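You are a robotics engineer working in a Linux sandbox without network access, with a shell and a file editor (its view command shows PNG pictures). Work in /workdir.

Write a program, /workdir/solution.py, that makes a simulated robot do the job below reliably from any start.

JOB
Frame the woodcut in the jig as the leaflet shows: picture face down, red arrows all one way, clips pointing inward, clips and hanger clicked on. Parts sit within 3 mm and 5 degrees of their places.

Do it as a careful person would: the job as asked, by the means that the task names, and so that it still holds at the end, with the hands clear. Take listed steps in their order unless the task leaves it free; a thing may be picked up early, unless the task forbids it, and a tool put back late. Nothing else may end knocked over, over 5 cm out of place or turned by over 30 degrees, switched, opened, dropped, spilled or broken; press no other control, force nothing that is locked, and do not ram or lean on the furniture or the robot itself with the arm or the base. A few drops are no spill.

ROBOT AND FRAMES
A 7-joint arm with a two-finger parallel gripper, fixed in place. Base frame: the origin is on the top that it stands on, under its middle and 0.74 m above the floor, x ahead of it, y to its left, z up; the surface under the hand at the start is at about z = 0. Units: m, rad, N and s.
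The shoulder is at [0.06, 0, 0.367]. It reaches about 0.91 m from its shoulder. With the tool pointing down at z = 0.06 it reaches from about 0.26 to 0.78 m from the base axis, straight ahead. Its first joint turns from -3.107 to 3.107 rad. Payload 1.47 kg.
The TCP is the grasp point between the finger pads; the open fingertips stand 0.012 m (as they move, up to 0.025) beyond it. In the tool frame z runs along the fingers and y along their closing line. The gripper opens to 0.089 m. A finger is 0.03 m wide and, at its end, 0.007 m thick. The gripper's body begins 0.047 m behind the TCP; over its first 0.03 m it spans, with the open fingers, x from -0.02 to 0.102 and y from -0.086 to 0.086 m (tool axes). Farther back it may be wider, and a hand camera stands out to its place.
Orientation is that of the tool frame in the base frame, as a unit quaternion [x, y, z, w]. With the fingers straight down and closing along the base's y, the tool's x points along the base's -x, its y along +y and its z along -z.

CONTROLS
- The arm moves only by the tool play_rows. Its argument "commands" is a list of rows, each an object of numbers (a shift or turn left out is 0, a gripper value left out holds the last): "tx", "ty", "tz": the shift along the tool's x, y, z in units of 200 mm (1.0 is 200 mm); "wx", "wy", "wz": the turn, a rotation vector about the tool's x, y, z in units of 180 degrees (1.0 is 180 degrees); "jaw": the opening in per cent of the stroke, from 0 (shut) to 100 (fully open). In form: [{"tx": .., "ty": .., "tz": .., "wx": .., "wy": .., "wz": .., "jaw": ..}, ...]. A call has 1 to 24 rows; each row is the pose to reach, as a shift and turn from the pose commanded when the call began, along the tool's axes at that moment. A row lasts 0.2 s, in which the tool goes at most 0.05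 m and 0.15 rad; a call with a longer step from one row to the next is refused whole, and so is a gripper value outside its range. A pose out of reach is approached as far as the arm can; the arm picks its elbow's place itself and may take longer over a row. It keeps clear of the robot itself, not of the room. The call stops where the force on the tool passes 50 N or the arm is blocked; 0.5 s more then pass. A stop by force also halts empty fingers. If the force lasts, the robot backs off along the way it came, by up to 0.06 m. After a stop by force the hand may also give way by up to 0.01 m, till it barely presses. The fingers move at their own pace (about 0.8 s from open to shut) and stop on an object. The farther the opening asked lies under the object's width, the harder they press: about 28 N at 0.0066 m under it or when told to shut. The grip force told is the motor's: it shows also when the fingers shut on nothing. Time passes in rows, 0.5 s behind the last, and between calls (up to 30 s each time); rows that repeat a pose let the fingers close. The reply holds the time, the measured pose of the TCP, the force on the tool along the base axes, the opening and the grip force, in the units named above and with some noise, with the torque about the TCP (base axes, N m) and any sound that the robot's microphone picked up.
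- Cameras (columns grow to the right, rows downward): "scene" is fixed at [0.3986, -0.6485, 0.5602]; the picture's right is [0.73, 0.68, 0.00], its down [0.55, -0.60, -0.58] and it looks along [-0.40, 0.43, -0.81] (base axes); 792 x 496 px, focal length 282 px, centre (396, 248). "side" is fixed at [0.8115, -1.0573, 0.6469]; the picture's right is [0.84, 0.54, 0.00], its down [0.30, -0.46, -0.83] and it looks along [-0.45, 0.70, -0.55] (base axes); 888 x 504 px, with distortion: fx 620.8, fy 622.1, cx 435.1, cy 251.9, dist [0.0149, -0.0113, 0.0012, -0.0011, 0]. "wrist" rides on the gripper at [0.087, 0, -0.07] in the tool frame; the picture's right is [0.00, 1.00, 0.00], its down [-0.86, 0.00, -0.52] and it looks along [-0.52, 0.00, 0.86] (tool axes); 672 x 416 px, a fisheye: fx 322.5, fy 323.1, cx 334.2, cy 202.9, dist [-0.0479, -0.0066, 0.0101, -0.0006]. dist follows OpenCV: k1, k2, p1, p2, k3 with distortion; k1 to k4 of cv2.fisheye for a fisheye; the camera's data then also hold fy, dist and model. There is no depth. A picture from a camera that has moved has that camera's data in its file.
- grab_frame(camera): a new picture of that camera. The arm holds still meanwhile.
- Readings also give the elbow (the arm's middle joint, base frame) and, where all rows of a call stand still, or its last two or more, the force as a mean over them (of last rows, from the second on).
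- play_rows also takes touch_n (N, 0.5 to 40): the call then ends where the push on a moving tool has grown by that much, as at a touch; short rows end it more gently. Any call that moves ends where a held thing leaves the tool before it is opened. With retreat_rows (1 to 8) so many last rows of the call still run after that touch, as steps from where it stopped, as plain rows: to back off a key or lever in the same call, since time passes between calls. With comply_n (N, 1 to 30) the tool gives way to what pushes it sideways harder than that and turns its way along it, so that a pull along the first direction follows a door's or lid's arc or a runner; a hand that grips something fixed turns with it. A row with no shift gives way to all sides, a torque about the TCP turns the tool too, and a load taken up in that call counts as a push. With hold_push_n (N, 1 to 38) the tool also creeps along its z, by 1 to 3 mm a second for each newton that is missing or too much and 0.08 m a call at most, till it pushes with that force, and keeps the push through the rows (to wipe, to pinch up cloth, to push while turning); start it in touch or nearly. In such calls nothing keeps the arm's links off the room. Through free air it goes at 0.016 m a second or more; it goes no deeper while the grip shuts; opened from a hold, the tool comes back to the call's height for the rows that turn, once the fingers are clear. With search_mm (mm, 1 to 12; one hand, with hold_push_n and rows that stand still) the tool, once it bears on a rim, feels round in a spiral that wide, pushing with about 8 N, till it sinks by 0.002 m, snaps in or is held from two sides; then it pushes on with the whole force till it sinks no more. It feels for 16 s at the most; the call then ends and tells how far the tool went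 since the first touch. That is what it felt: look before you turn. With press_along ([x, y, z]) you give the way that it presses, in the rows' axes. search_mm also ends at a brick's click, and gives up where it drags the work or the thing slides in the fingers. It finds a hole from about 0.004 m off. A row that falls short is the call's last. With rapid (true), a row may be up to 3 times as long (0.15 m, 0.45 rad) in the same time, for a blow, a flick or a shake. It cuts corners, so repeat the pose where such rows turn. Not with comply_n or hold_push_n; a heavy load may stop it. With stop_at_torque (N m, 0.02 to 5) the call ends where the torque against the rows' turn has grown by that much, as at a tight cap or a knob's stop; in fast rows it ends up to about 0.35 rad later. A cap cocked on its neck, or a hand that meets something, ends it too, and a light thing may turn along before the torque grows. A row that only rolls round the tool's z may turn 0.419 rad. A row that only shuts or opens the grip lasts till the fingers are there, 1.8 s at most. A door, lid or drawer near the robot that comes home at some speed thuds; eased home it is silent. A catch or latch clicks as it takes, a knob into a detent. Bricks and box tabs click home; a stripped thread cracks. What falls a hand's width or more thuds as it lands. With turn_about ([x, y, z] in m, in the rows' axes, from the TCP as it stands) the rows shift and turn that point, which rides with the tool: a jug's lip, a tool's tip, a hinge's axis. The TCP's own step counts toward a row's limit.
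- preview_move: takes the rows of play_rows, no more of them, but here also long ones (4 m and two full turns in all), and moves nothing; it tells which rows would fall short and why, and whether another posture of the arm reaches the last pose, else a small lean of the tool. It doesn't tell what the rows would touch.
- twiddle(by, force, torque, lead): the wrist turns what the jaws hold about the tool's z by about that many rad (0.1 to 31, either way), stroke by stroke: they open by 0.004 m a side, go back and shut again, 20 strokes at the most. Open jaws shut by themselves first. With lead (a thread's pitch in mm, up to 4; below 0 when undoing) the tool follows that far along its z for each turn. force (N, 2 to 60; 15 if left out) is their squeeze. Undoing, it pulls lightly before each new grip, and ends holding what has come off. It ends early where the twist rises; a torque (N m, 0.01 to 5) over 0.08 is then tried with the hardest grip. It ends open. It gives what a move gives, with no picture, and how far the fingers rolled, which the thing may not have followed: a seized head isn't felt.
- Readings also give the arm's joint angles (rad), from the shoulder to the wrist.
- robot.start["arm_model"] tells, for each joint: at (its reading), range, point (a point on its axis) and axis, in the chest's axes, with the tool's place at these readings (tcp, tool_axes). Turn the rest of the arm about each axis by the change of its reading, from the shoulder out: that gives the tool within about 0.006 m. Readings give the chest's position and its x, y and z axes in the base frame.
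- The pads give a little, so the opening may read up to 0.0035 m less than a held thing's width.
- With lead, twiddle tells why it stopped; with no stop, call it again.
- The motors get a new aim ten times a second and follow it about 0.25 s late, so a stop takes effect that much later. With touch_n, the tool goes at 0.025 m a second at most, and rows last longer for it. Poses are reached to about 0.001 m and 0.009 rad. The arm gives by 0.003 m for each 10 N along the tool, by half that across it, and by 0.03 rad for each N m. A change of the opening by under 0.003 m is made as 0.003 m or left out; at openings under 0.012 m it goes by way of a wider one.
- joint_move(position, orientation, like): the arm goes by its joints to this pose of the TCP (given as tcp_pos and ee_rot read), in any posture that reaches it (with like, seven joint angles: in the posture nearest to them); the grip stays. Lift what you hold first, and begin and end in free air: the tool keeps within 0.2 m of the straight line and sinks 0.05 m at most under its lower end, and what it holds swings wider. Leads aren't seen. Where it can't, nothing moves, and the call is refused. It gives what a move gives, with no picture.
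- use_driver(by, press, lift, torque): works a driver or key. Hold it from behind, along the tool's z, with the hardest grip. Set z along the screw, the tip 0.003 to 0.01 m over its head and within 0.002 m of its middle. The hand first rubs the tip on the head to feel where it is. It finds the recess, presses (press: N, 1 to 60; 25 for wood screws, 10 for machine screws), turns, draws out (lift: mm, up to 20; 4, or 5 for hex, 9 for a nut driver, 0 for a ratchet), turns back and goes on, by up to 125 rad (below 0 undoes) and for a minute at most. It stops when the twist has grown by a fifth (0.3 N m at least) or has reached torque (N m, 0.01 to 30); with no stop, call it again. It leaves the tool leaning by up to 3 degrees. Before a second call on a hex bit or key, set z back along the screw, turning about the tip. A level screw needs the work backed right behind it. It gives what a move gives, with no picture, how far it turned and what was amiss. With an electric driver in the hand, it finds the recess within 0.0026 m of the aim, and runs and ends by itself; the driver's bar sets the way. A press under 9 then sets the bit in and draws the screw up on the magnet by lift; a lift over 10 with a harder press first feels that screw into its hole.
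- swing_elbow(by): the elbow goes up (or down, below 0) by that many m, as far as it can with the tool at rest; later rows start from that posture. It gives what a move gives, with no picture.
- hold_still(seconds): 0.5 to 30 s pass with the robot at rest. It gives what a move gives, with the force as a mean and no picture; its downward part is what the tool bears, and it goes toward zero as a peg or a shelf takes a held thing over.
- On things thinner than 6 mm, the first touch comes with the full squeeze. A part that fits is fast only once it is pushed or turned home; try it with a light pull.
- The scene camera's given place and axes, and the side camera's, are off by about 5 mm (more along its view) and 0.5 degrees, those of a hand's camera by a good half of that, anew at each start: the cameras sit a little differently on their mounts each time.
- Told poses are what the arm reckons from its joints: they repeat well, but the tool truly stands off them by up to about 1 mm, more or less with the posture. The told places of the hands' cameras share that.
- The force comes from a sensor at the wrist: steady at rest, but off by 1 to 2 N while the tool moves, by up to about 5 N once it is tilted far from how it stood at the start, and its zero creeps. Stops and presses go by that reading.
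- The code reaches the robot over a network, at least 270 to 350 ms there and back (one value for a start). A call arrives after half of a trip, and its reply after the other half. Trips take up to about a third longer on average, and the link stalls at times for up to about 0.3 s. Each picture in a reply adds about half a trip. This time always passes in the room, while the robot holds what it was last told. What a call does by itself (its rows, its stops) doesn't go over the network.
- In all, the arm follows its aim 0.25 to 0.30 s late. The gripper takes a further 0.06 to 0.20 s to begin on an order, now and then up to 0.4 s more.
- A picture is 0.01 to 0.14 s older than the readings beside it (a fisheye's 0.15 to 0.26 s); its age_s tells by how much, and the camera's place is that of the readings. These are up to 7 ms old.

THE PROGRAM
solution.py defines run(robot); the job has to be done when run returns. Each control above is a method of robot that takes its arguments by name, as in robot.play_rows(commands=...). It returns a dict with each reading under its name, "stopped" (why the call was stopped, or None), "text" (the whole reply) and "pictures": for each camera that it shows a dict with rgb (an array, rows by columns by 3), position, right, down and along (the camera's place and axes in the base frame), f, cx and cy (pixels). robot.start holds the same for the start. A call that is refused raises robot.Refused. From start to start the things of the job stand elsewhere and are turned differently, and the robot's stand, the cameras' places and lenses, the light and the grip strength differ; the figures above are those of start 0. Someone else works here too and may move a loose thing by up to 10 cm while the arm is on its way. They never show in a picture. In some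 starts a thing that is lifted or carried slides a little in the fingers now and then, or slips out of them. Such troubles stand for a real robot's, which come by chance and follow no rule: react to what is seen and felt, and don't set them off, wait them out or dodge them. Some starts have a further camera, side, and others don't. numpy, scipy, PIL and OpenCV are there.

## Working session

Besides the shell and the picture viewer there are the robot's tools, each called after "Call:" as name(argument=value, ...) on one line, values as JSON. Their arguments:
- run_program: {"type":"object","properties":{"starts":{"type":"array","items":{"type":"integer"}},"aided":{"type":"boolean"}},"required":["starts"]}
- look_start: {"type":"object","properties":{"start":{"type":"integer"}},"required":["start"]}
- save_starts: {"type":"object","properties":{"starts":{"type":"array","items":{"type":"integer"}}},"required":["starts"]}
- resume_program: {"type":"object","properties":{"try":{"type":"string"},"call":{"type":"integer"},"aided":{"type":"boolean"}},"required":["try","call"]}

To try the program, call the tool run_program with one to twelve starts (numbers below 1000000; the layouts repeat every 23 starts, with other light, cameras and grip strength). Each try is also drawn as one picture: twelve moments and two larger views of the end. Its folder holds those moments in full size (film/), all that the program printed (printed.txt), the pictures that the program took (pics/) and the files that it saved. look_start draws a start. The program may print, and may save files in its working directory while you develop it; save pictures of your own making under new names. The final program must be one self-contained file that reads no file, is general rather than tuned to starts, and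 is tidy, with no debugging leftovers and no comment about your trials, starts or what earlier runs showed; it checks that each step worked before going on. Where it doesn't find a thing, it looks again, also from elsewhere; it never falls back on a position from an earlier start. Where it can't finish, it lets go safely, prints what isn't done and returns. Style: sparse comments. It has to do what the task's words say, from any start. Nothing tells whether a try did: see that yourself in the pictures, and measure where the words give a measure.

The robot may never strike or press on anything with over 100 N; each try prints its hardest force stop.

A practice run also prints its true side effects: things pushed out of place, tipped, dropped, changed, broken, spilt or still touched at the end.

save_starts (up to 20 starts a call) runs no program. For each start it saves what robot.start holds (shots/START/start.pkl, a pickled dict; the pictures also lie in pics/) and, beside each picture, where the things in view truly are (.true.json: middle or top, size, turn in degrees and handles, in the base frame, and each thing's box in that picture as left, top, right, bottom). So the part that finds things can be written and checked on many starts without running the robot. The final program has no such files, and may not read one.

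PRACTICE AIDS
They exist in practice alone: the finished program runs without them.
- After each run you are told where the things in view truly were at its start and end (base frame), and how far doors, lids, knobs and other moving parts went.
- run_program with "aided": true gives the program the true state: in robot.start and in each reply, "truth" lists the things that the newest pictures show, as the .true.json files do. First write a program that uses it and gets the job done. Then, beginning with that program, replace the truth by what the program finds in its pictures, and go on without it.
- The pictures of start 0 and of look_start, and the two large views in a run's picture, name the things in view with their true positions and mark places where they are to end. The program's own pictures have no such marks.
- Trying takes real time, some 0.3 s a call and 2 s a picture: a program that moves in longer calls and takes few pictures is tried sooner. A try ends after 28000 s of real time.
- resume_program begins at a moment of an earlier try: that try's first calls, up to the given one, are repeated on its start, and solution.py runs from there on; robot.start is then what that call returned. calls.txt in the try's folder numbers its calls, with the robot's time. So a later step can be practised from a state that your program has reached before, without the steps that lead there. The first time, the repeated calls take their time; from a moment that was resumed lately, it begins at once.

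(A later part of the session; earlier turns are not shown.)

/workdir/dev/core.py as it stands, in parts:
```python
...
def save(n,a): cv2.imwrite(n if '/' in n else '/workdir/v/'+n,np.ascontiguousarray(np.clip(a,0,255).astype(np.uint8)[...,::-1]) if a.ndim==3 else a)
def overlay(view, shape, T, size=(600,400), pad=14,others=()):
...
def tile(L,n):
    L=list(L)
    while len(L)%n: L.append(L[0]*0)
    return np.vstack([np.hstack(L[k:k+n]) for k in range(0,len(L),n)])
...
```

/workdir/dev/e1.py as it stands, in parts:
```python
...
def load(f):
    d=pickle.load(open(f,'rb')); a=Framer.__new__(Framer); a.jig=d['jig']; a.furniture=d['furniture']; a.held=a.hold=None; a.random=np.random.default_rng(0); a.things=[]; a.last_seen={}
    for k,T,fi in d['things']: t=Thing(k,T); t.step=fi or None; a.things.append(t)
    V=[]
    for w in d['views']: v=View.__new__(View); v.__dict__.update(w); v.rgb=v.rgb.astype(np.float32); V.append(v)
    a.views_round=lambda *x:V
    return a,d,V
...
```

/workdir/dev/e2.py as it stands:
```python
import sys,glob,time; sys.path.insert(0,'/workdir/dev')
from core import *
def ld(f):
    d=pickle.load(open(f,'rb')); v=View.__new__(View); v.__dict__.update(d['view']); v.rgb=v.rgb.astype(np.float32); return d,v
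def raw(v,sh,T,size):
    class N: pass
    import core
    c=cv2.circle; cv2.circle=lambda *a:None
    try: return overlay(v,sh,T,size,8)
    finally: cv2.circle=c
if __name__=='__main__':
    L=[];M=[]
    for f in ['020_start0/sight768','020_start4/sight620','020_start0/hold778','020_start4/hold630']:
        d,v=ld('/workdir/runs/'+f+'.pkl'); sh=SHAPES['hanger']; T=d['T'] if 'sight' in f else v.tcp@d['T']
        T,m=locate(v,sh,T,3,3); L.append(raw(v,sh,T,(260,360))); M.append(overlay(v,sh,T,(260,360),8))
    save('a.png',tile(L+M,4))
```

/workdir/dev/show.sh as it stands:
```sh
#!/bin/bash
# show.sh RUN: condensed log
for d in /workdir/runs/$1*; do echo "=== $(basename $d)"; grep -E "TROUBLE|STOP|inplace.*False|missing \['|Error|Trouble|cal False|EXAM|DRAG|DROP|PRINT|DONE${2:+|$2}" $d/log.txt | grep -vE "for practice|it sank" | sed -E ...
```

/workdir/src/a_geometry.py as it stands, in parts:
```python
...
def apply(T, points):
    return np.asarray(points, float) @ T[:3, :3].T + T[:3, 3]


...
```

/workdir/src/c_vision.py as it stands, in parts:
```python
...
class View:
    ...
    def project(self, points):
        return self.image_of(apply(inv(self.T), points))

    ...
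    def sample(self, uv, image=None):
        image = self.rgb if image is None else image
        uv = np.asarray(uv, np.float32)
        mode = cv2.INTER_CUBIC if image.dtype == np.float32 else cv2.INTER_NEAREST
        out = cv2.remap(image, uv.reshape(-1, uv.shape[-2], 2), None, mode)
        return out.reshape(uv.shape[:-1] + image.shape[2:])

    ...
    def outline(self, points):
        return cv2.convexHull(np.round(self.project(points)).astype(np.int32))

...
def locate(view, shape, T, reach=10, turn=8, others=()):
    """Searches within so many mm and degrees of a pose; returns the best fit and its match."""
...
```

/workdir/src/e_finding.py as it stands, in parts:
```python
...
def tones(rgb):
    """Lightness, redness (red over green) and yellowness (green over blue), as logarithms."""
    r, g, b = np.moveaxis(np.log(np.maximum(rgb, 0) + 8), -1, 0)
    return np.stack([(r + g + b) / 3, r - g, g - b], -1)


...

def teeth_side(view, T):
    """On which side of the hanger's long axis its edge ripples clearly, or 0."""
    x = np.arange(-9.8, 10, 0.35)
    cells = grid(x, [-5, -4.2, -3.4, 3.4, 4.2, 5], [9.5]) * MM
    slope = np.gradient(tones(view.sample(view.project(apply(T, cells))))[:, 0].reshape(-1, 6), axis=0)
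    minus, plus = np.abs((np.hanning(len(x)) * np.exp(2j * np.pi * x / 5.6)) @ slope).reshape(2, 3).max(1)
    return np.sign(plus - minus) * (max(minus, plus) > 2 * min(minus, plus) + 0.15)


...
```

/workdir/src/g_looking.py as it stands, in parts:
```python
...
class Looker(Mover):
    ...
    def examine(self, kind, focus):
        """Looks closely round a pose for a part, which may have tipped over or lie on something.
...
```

Call:
run_program(starts=[2], aided=true)

```text
start 2: the program ran to its end; ended at 3740 s after 1902 calls; force stops 0; side effects: none; picture: runs/021_start2/film.png
truly, at the start (base frame, m): long frame rail middle [0.504, -0.394, 0.015], turned 153.0 degrees; long frame rail middle [0.497, -0.599, 0.015], turned -96.0 degrees; short frame rail middle [0.344, -0.042, 0.015], turned -37.0 degrees; short frame rail middle [0.321, -0.157, 0.015], turned 46.0 degrees; dovetail key middle [0.298, -0.339, 0.009], turned -75.0 degrees; dovetail key middle [0.455, -0.096, 0.009], turned 105.0 degrees; dovetail key middle [0.413, -0.179, 0.009], turned -156.0 degrees; dovetail key middle [0.424, -0.221, 0.009], turned 120.0 degrees; acrylic pane middle [0.319, -0.732, 0.014], turned 93.0 degrees; window mount middle [0.229, -0.736, 0.013], turned 93.0 degrees; woodcut card middle [0.139, -0.741, 0.013], turned 93.0 degrees; backing board middle [0.134, -0.219, 0.017], turned 106.0 degrees; frame clip middle [0.345, -0.595, 0.006], turned 26.0 degrees; frame clip middle [0.359, -0.449, 0.006], turned -80.0 degrees; frame clip middle [0.158, -0.521, 0.006], turned 3.0 degrees; frame clip middle [0.228, -0.255, 0.006], turned 60.0 degrees
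truly, at the end (base frame, m): long frame rail middle [0.288, -0.48, 0.024], turned 90.0 degrees; long frame rail middle [0.212, -0.481, 0.024], turned -90.0 degrees; short frame rail middle [0.25, -0.397, 0.024], turned -180.0 degrees; short frame rail middle [0.251, -0.563, 0.024], turned 0.0 degrees; dovetail key middle [0.289, -0.397, 0.028], turned -44.0 degrees; dovetail key middle [0.212, -0.564, 0.028], turned 139.0 degrees; dovetail key middle [0.289, -0.564, 0.028], turned -135.0 degrees; dovetail key middle [0.211, -0.397, 0.028], turned -136.0 degrees; acrylic pane middle [0.25, -0.48, 0.02], turned 90.0 degrees; window mount middle [0.25, -0.481, 0.023], turned 90.0 degrees; woodcut card middle [0.25, -0.481, 0.025], turned -90.0 degrees; backing board middle [0.25, -0.481, 0.031], turned 90.0 degrees; frame clip middle [0.25, -0.402, 0.037], turned -179.0 degrees; frame clip middle [0.284, -0.48, 0.037], turned 90.0 degrees; frame clip middle [0.216, -0.481, 0.037], turned -90.0 degrees; frame clip middle [0.251, -0.559, 0.037], turned 0.0 degrees
e Trouble(f'the {STEPS[step][0]} could not be fitted')
core.Trouble: the hanger could not be fitted

end (16, 24) 1902 3739.8 1720
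```

```bash
cd /workdir; dev/show.sh 021
```

```text
=== 021_start2
77 DROPPED at 1.0 [-0.2,-40.9,14.9]
90 EXAMINE long rail 0.4 [0.7,-35.8,0.0] tilt 0 off 5  true[0.5,-0.2,0.5,0.2] tilt0/0
128 DROPPED at 0.9 [0.8,-190.5,3.2]
140 EXAMINE long rail 0.39 [-65.2,-211.1,-9.0] tilt 0 off 69  true[-1.4,-0.2,0.5,0.0] tilt0/0
173 DROPPED at 0.9 [85.1,0.0,27.4]
186 EXAMINE short rail 0.3 [145.2,-6.3,8.3] tilt 80 off 60  true[0.8,0.7,-0.9,-1.8] tilt80/80
211 EXAMINE short rail 0.35 [246.6,-73.1,-9.0] tilt 0 off 4  true[0.7,0.2,0.5,-0.2] tilt0/0
246 DROPPED at 0.93 [-86.3,0.0,30.3]
259 EXAMINE short rail 0.24 [-79.7,-71.7,12.1] tilt 25 off 72  true[-0.6,0.6,0.8,-1.9] tilt25/25
303 DROPPED at 0.85 [83.3,38.6,34.7]
315 EXAMINE key 0.35 [149.2,29.3,-4.9] tilt 82 off 67  true[-1.5,0.1,-1.1,17.4] tilt90/82
322 TROUBLE the grip on the key failed
333 EXAMINE key 0.25 [147.3,7.7,-5.3] tilt 77 off 22  true[-1.6,0.2,-1.1,29.8] tilt90/77
340 TROUBLE the grip on the key failed
351 EXAMINE key 0.24 [146.3,20.8,-3.7] tilt 89 off 13  true[-0.5,0.5,-0.7,-67.2] tilt90/89
372 EXAMINE key 0.31 [204.2,-61.4,-4.4] tilt 86 off 2  true[-0.7,-0.0,-1.2,36.1] tilt90/86
399 EXAMINE key 0.3 [225.6,-79.4,-3.1] tilt 89 off 22  true[0.9,-0.9,1.5,85.1] tilt90/89
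420 EXAMINE key 0.29 [247.9,-65.7,-5.0] tilt 83 off 17  true[-0.4,0.1,-0.8,3.8] tilt90/83
444 EXAMINE key 0.24 [237.3,-72.7,-9.0] tilt 0 off 8  true[0.1,-1.0,0.5,-0.0] tilt180/0
455 TROUBLE the part has slipped out
467 EXAMINE key 0.28 [150.9,-69.8,-4.2] tilt 89 off 84  true[0.3,-0.1,0.5,-65.3] tilt90/89
491 EXAMINE key 0.27 [252.1,-121.1,-9.0] tilt 0 off 97  true[0.2,1.0,0.5,-0.5] tilt0/0
495 TROUBLE the key is not seen as it was
506 EXAMINE key 0.03 [101.7,15.6,-4.1] tilt 20 off 76  true-
554 DROPPED at 0.8 [83.3,-38.3,27.1]
566 EXAMINE key 0.31 [171.4,-30.7,-6.0] tilt 82 off 88  true[-0.2,0.9,-0.1,-6.5] tilt90/82
594 EXAMINE key 0.25 [207.6,-67.2,-9.0] tilt 0 off 12  true[-0.2,-0.5,0.5,-0.1] tilt180/0
605 TROUBLE the part has slipped out
617 EXAMINE key 0.26 [211.0,-118.1,-9.0] tilt 0 off 21  true[0.9,-0.4,0.5,-0.3] tilt0/0
659 DROPPED at 0.89 [-83.6,38.5,35.0]
671 EXAMINE key 0.43 [-156.6,25.0,-4.2] tilt 81 off 74  true[-0.9,0.9,-0.2,38.4] tilt90/81
698 EXAMINE key 0.23 [76.9,-266.2,-9.0] tilt 0 off 3  true[1.0,-0.4,0.5,0.2] tilt180/0
709 TROUBLE the part has slipped out
721 EXAMINE key 0.25 [-54.5,-143.7,-9.0] tilt 0 off 46  true[0.1,0.6,0.5,0.6] tilt0/0
765 DROPPED at 0.61 [-83.5,-37.7,34.5]
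777 EXAMINE key 0.17 [-75.5,-74.8,0.2] tilt 0 off 38  true[0.4,0.5,0.3,0.8] tilt0/0
780 noted 1 views [] missing ['key']
783 noted 1 views [] missing ['key']
790 TROUBLE the key is not seen as it was
801 EXAMINE key 0.19 [-75.2,-75.3,1.1] tilt 0 off 10  true[-0.2,0.4,-0.6,1.3] tilt0/0
804 noted 1 views [] missing ['key']
807 noted 1 views [] missing ['key']
810 noted 1 views [] missing ['key']
839 TROUBLE the key does not sit right
850 EXAMINE key 0.12 [-88.6,-34.1,22.6] tilt 0 off 7  true[-0.3,-0.6,-0.1,0.3] tilt0/0
853 noted 1 views [] missing ['key']
856 noted 1 views [] missing ['key']
859 noted 1 views [] missing ['key']
867 TROUBLE the key is not seen as it was
878 EXAMINE key 0.25 [-88.5,-33.7,22.7] tilt 0 off 43  true[0.6,0.3,-0.2,0.5] tilt0/0
919 DROPPED at 1.0 [-0.7,-0.0,37.2]
932 EXAMINE pane 0.47 [1.6,-0.4,10.0] tilt 0 off 2  true[0.4,0.5,-0.5,-0.2] tilt0/0
956 DROPPED at 0.83 [-0.5,0.1,36.3]
968 EXAMINE mount 0.32 [-73.0,0.2,21.7] tilt 7 off 73  true[1.0,-0.2,0.2,0.4] tilt7/7
1116 TROUBLE the part has slipped out
1129 EXAMINE backing 0.39 [168.7,-122.7,-9.0] tilt 0 off 55  true[0.4,0.5,0.0,-0.8] tilt0/0
1172 DROPPED at 1.0 [0.6,-40.4,44.2]
1184 EXAMINE clip 0.3 [0.1,-40.7,23.6] tilt 0 off 1  true[-0.5,-0.4,-0.1,0.4] tilt0/0
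1219 DROPPED at 0.77 [-38.6,130.2,3.0]
1231 EXAMINE clip 0.42 [-37.8,104.9,-9.0] tilt 0 off 25  true[0.7,-0.4,0.5,-0.5] tilt0/0
1268 DROPPED at 1.0 [85.9,0.3,43.7]
1280 EXAMINE clip 0.27 [85.5,0.3,23.8] tilt 0 off 0  true[-0.8,0.2,-0.3,-0.5] tilt0/0
1303 DROPPED at 1.0 [-85.5,0.7,44.6]
1315 EXAMINE clip 0.36 [-110.4,-0.7,11.4] tilt 178 off 25  true[0.9,-0.1,-0.1,0.4] tilt180/178
1315 DRAG clip [-25.0,-43.3]
1322 TROUBLE the clip could not be gripped where it lay
1333 EXAMINE clip 0.33 [-148.2,-2.0,-9.0] tilt 0 off 27  true[0.7,0.6,0.5,0.4] tilt0/0
1368 DROPPED at 0.91 [0.1,8.9,42.0]
1380 EXAMINE hanger 0.17 [0.6,-27.3,26.2] tilt 0 off 36  
1383 noted 1 views [] missing ['hanger']
1392 EXAMINE hanger 0.18 [-289.6,-82.5,3.5] tilt 175 off 103  
1403 EXAMINE hanger 0.18 [-290.3,-82.2,4.2] tilt 166 off 51  
1406 noted 1 views [] missing ['hanger']
1418 EXAMINE hanger 0.17 [-296.6,54.9,4.2] tilt 156 off 27  
1429 EXAMINE hanger 0.16 [-295.5,29.0,4.3] tilt 151 off 96  
1432 noted 1 views [] missing ['hanger']
1432 EXAMINE hanger 0.0
1441 EXAMINE hanger 0.17 [-291.2,89.0,7.0] tilt 118 off 83  
1444 noted 1 views [] missing ['hanger']
1457 EXAMINE hanger 0.09 [-216.0,78.2,6.2] tilt 134 off 130  
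1468 EXAMINE hanger 0.3 [230.1,94.1,11.0] tilt 157 off 67  
1475 TROUBLE the grip on the hanger failed
1486 EXAMINE hanger 0.21 [301.7,121.2,5.1] tilt 155 off 77  
1493 TROUBLE the grip on the hanger failed
1503 EXAMINE hanger 0.47 [233.2,114.0,11.1] tilt 157 off 69  
1510 TROUBLE the grip on the hanger failed
1521 EXAMINE hanger 0.18 [230.5,110.4,4.5] tilt 156 off 4  
1524 noted 1 views [] missing ['hanger']
1524 EXAMINE hanger 0.0
1524 EXAMINE hanger 0.0
1524 EXAMINE hanger 0.0
1527 noted 1 views [] missing ['hanger']
1527 EXAMINE hanger 0.0
1527 EXAMINE hanger 0.0
1530 noted 1 views [] missing ['hanger']
1543 EXAMINE hanger 0.29 [-296.9,78.0,5.6] tilt 150 off 43  
1552 TROUBLE the grip on the hanger failed
1566 EXAMINE hanger 0.13 [-306.3,120.6,4.6] tilt 151 off 44  
1569 noted 1 views [] missing ['hanger']
1578 EXAMINE hanger 0.27 [-306.2,120.9,5.1] tilt 148 off 95  
1585 TROUBLE the grip on the hanger failed
1598 EXAMINE hanger 0.25 [-228.8,109.2,5.3] tilt 153 off 78  
1605 TROUBLE the grip on the hanger failed
1616 EXAMINE hanger 0.25 [-303.0,85.8,5.1] tilt 154 off 78  
1623 TROUBLE the grip on the hanger failed
1636 EXAMINE hanger 0.1 [-298.8,36.5,4.9] tilt 154 off 49  
1639 noted 1 views [] missing ['hanger']
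1648 EXAMINE hanger 0.17 [-225.5,97.3,5.1] tilt 171 off 12  
1657 EXAMINE hanger 0.16 [-289.0,-0.4,7.1] tilt 114 off 88  
1660 noted 1 views [] missing ['hanger']
1675 EXAMINE hanger 0.09 [-296.5,5.7,5.0] tilt 147 off 60  
1690 EXAMINE hanger 0.19 [-285.7,-110.1,5.8] tilt 139 off 92  
1704 EXAMINE hanger 0.18 [-296.0,-1.9,4.9] tilt 156 off 14  
1707 noted 1 views [] missing ['hanger']
1710 noted 1 views [] missing ['hanger']
1710 EXAMINE hanger 0.0
1713 noted 1 views [] missing ['hanger']
1716 noted 1 views [] missing ['hanger']
1730 EXAMINE hanger 0.02 [-80.1,84.2,14.8] tilt 174 off 92  
1741 EXAMINE hanger 0.15 [227.6,107.8,5.4] tilt 148 off 129  
1741 EXAMINE hanger 0.0
1752 EXAMINE hanger 0.14 [224.8,134.7,4.2] tilt 158 off 81  
1768 EXAMINE hanger 0.06 [-216.6,116.6,7.2] tilt 47 off 103  
1773 noted 1 views [] missing ['hanger']
1782 EXAMINE hanger 0.2 [228.9,109.9,2.5] tilt 169 off 50  
1785 noted 1 views [] missing ['hanger']
1794 EXAMINE hanger 0.04 [130.1,-13.1,7.2] tilt 123 off 65  
1797 noted 1 views [] missing ['hanger']
1806 EXAMINE hanger 0.03 [236.2,65.2,13.2] tilt 45 off 103  
1809 noted 1 views [] missing ['hanger']
1809 EXAMINE hanger 0.0
1818 EXAMINE hanger 0.05 [365.5,-414.1,-12.1] tilt 44 off 113  
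1821 noted 1 views [] missing ['hanger']
1827 EXAMINE hanger 0.11 [-303.4,45.1,12.5] tilt 171 off 98  
1831 noted 1 views [] missing ['hanger']
1840 EXAMINE hanger 0.0 [453.3,-102.5,-2.4] tilt 95 off 67  
1843 noted 1 views [] missing ['hanger']
1846 noted 1 views [] missing ['hanger']
1846 EXAMINE hanger 0.0
1846 EXAMINE hanger 0.0
1846 EXAMINE hanger 0.0
1846 EXAMINE hanger 0.0
1849 noted 1 views [] missing ['hanger']
1849 EXAMINE hanger 0.0
1852 noted 1 views [] missing ['hanger']
1855 noted 1 views [] missing ['hanger']
1858 noted 1 views [] missing ['hanger']
1861 EXAMINE hanger 0.02 [613.5,-18.9,1.2] tilt 161 off 92  
1864 noted 1 views [] missing ['hanger']
1864 EXAMINE hanger 0.0
1870 EXAMINE hanger 0.29 [310.5,121.9,5.0] tilt 164 off 75  
1871 TROUBLE there is no free way
1873 TROUBLE there is no free way
1875 TROUBLE there is no free way
1877 TROUBLE there is no free way
1879 TROUBLE there is no free way
1881 TROUBLE there is no free way
1883 TROUBLE there is no free way
1885 TROUBLE there is no free way
1887 TROUBLE there is no free way
1889 TROUBLE there is no free way
1891 TROUBLE there is no free way
1893 TROUBLE there is no free way
1895 TROUBLE there is no free way
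1897 TROUBLE there is no free way
1899 TROUBLE there is no free way
1901 TROUBLE there is no free way
    A.assemble() if resume else A.work(); log('DONE')
    raise Trouble(f'the {STEPS[step][0]} could not be fitted')
core.Trouble: the hanger could not be fitted
```

```bash
cd /workdir; sed -n '/^\[821 /,/^\[839 /p' runs/021_start2/log.txt | cut -c1-120; sed -n '/^\[81[0-9] /p' runs/021_start2/log.txt | cut -c1-120; cat > dev/e4.py <<'E'
from e1 import *
from e2 import raw
L=[]
for n in sys.argv[2:]:
    a,d,V=load(glob.glob(f'/workdir/runs/{sys.argv[1]}*/exam{n}.pkl')[0]); c,th=a.examine(d['kind'],d['focus'])
    for v in V[:2]:
        im=np.vstack([raw(v,th.shape,th.T,(150,150)),overlay(v,th.shape,th.T,(150,150),8)]); cv2.putText(im,f'{n} {c:.2f} t{th.tilt:.0f}',(2,12),0,.4,(255,255,0)); L.append(im)
save('a.png',tile(L,10))
E
cd dev; python3 e4.py 021 315 333 351 372 399 420 777 850 1380 1468 1503 1543 1578 1598 1870
```

```text
[810 1608s] noted 1 views [] missing ['key']
[813 1614s] noted 1 views [('key', [-69.4, -80.5, -9.0, -62.4], 'true[-7.4, -2.3, 9.5, -0.6] tilt0/0')] missing []
[817 1620s]   sight key [0.45] moved [-1.1, -2.4, 0.0, 1.9]  true[-6.4, 0.3, 9.5, -2.6] tilt0/0
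```

View /workdir/v/a.png

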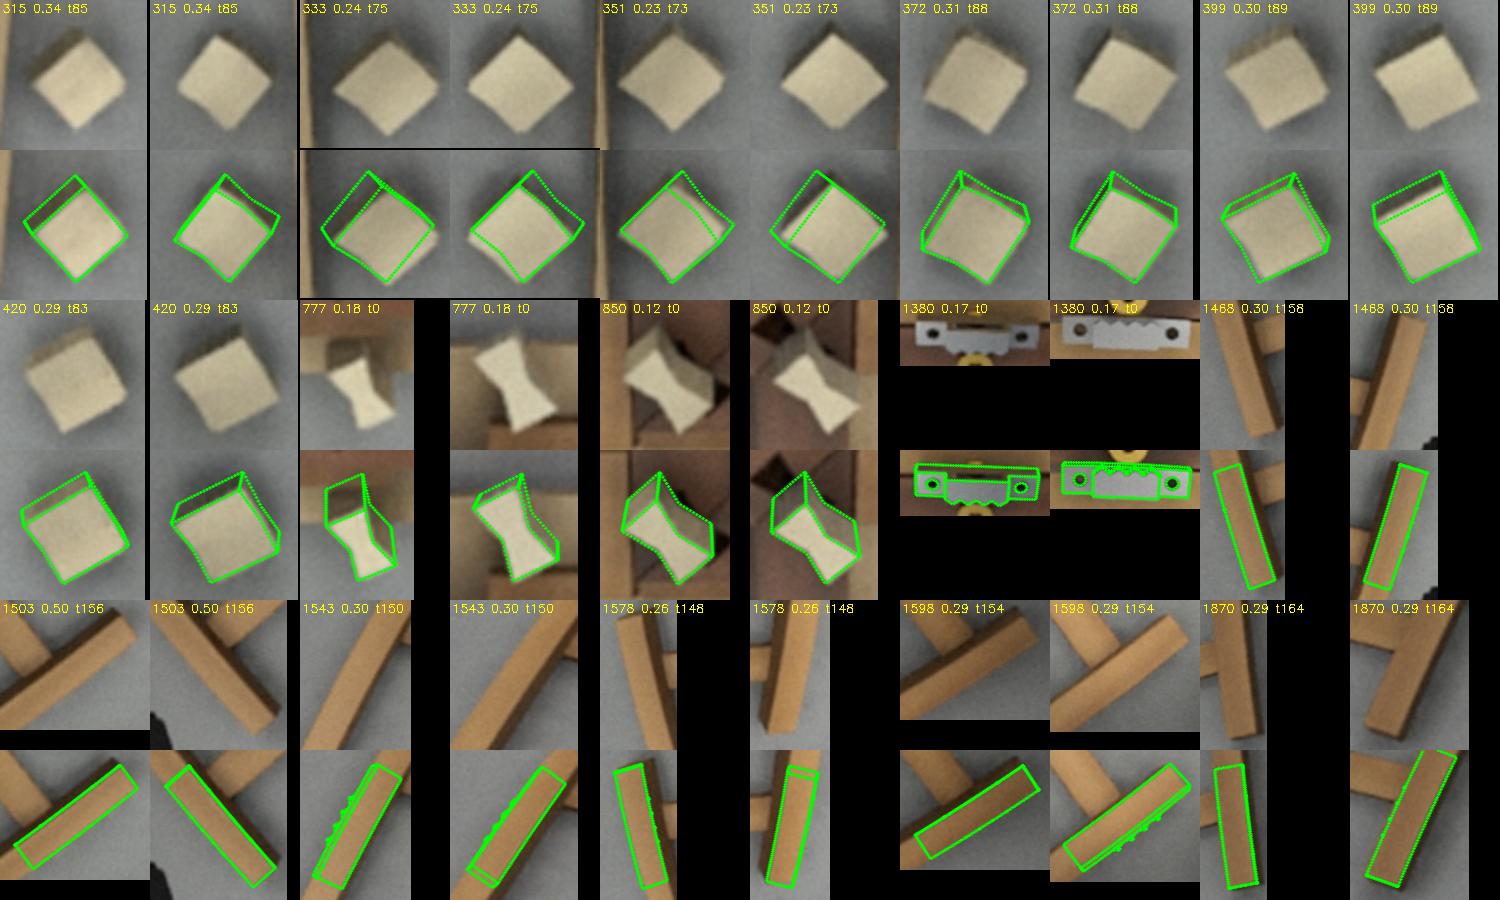

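```bash
cd /workdir; python3 - <<'E'
def sub(f,a,b):
    s=open(f).read(); assert s.count(a)==1,(f,a,s.count(a)); open(f,'w').write(s.replace(a,b))
sub('src/e_finding.py','''def teeth_side(''','''def hue_of(views, shape, T):
    """The redness and yellowness that the pictures show inside a shape's outline."""
    inner = apply(T, shape.middle + 0.7 * (shape.points - shape.middle))
    return np.median(np.vstack([tones(view.sample(view.project(inner))) for view in views]), 0)[1:]


def teeth_side(''')
E
cat > dev/e5.py <<'E'
from e1 import *
from e2 import ld
for run in ['020_start0','020_start4','021_start2','019_start1','019_start3']:
    S={}; W=[]
    for f in glob.glob(f'/workdir/runs/{run}/sight*.pkl'):
        d,v=ld(f); T,m=locate(v,SHAPES[d['kind']],d['T'],6,6)
        w=np.median(tones(v.rgb[v.valid>0]),0)[1:]; W.append(w)
        if m>.35: S.setdefault(d['kind'].split()[-1],[]).append(hue_of([v],SHAPES[d['kind']],T))
    if not W: continue
    w=np.median(W,0); print(run,'white',w,np.std(W,0),*[f'{k} {np.min(x,0)-w}..{np.max(x,0)-w}' for k,x in S.items() if k in('rail','key','clip','hanger')])
    if run[:3]=='021':
        for n in (315,351,777,850,1184,1280,1315,1380,1468,1503,1543,1598,90,259):
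            a,d,V=load(f'/workdir/runs/{run}/exam{n}.pkl'); c,th=a.examine(d['kind'],d['focus']); print(n,d['kind'],hue_of(V,th.shape,th.T)-w,end='; ')
        print()
E
cd dev; python3 e5.py
```

```text
020_start0 white [0.02 0.05] [0.01 0.01] key [0.06 0.15]..[0.07 0.16] rail [0.23 0.14]..[0.34 0.26] clip [0.21 0.71]..[0.26 0.73] hanger [ 0.   -0.01]..[ 0.   -0.01]
020_start4 white [0.01 0.01] [0.01 0.01] clip [0.2  0.66]..[0.25 0.71] rail [0.26 0.16]..[0.33 0.25] key [0.06 0.14]..[0.07 0.15] hanger [ 0.01 -0.01]..[ 0.01 -0.01]
021_start2 white [-0.01  0.02] [0.01 0.01] rail [0.26 0.16]..[0.34 0.24] hanger [-0.02 -0.03]..[-0.02 -0.03] clip [0.19 0.67]..[0.24 0.72] key [0.05 0.13]..[0.07 0.16]
315 key [0.07 0.15]; 351 key [0.06 0.16]; 777 key [0.06 0.15]; 850 key [0.07 0.15]; 1184 clip [0.2  0.68]; 1280 clip [0.22 0.69]; 1315 clip [0.19 0.64]; 1380 hanger [ 0.   -0.01]; 1468 hanger [0.23 0.31]; 1503 hanger [0.23 0.31]; 1543 hanger [0.24 0.34]; 1598 hanger [0.28 0.39]; 90 long rail [0.3  0.22]; 259 short rail [0.32 0.23]; 
019_start1 white [-0.02  0.  ] [0. 0.] rail [0.21 0.13]..[0.34 0.26] key [0.06 0.14]..[0.07 0.15]
019_start3 white [0.01 0.01] [0.01 0.01] rail [0.22 0.13]..[0.33 0.25] key [0.05 0.11]..[0.07 0.15]
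```

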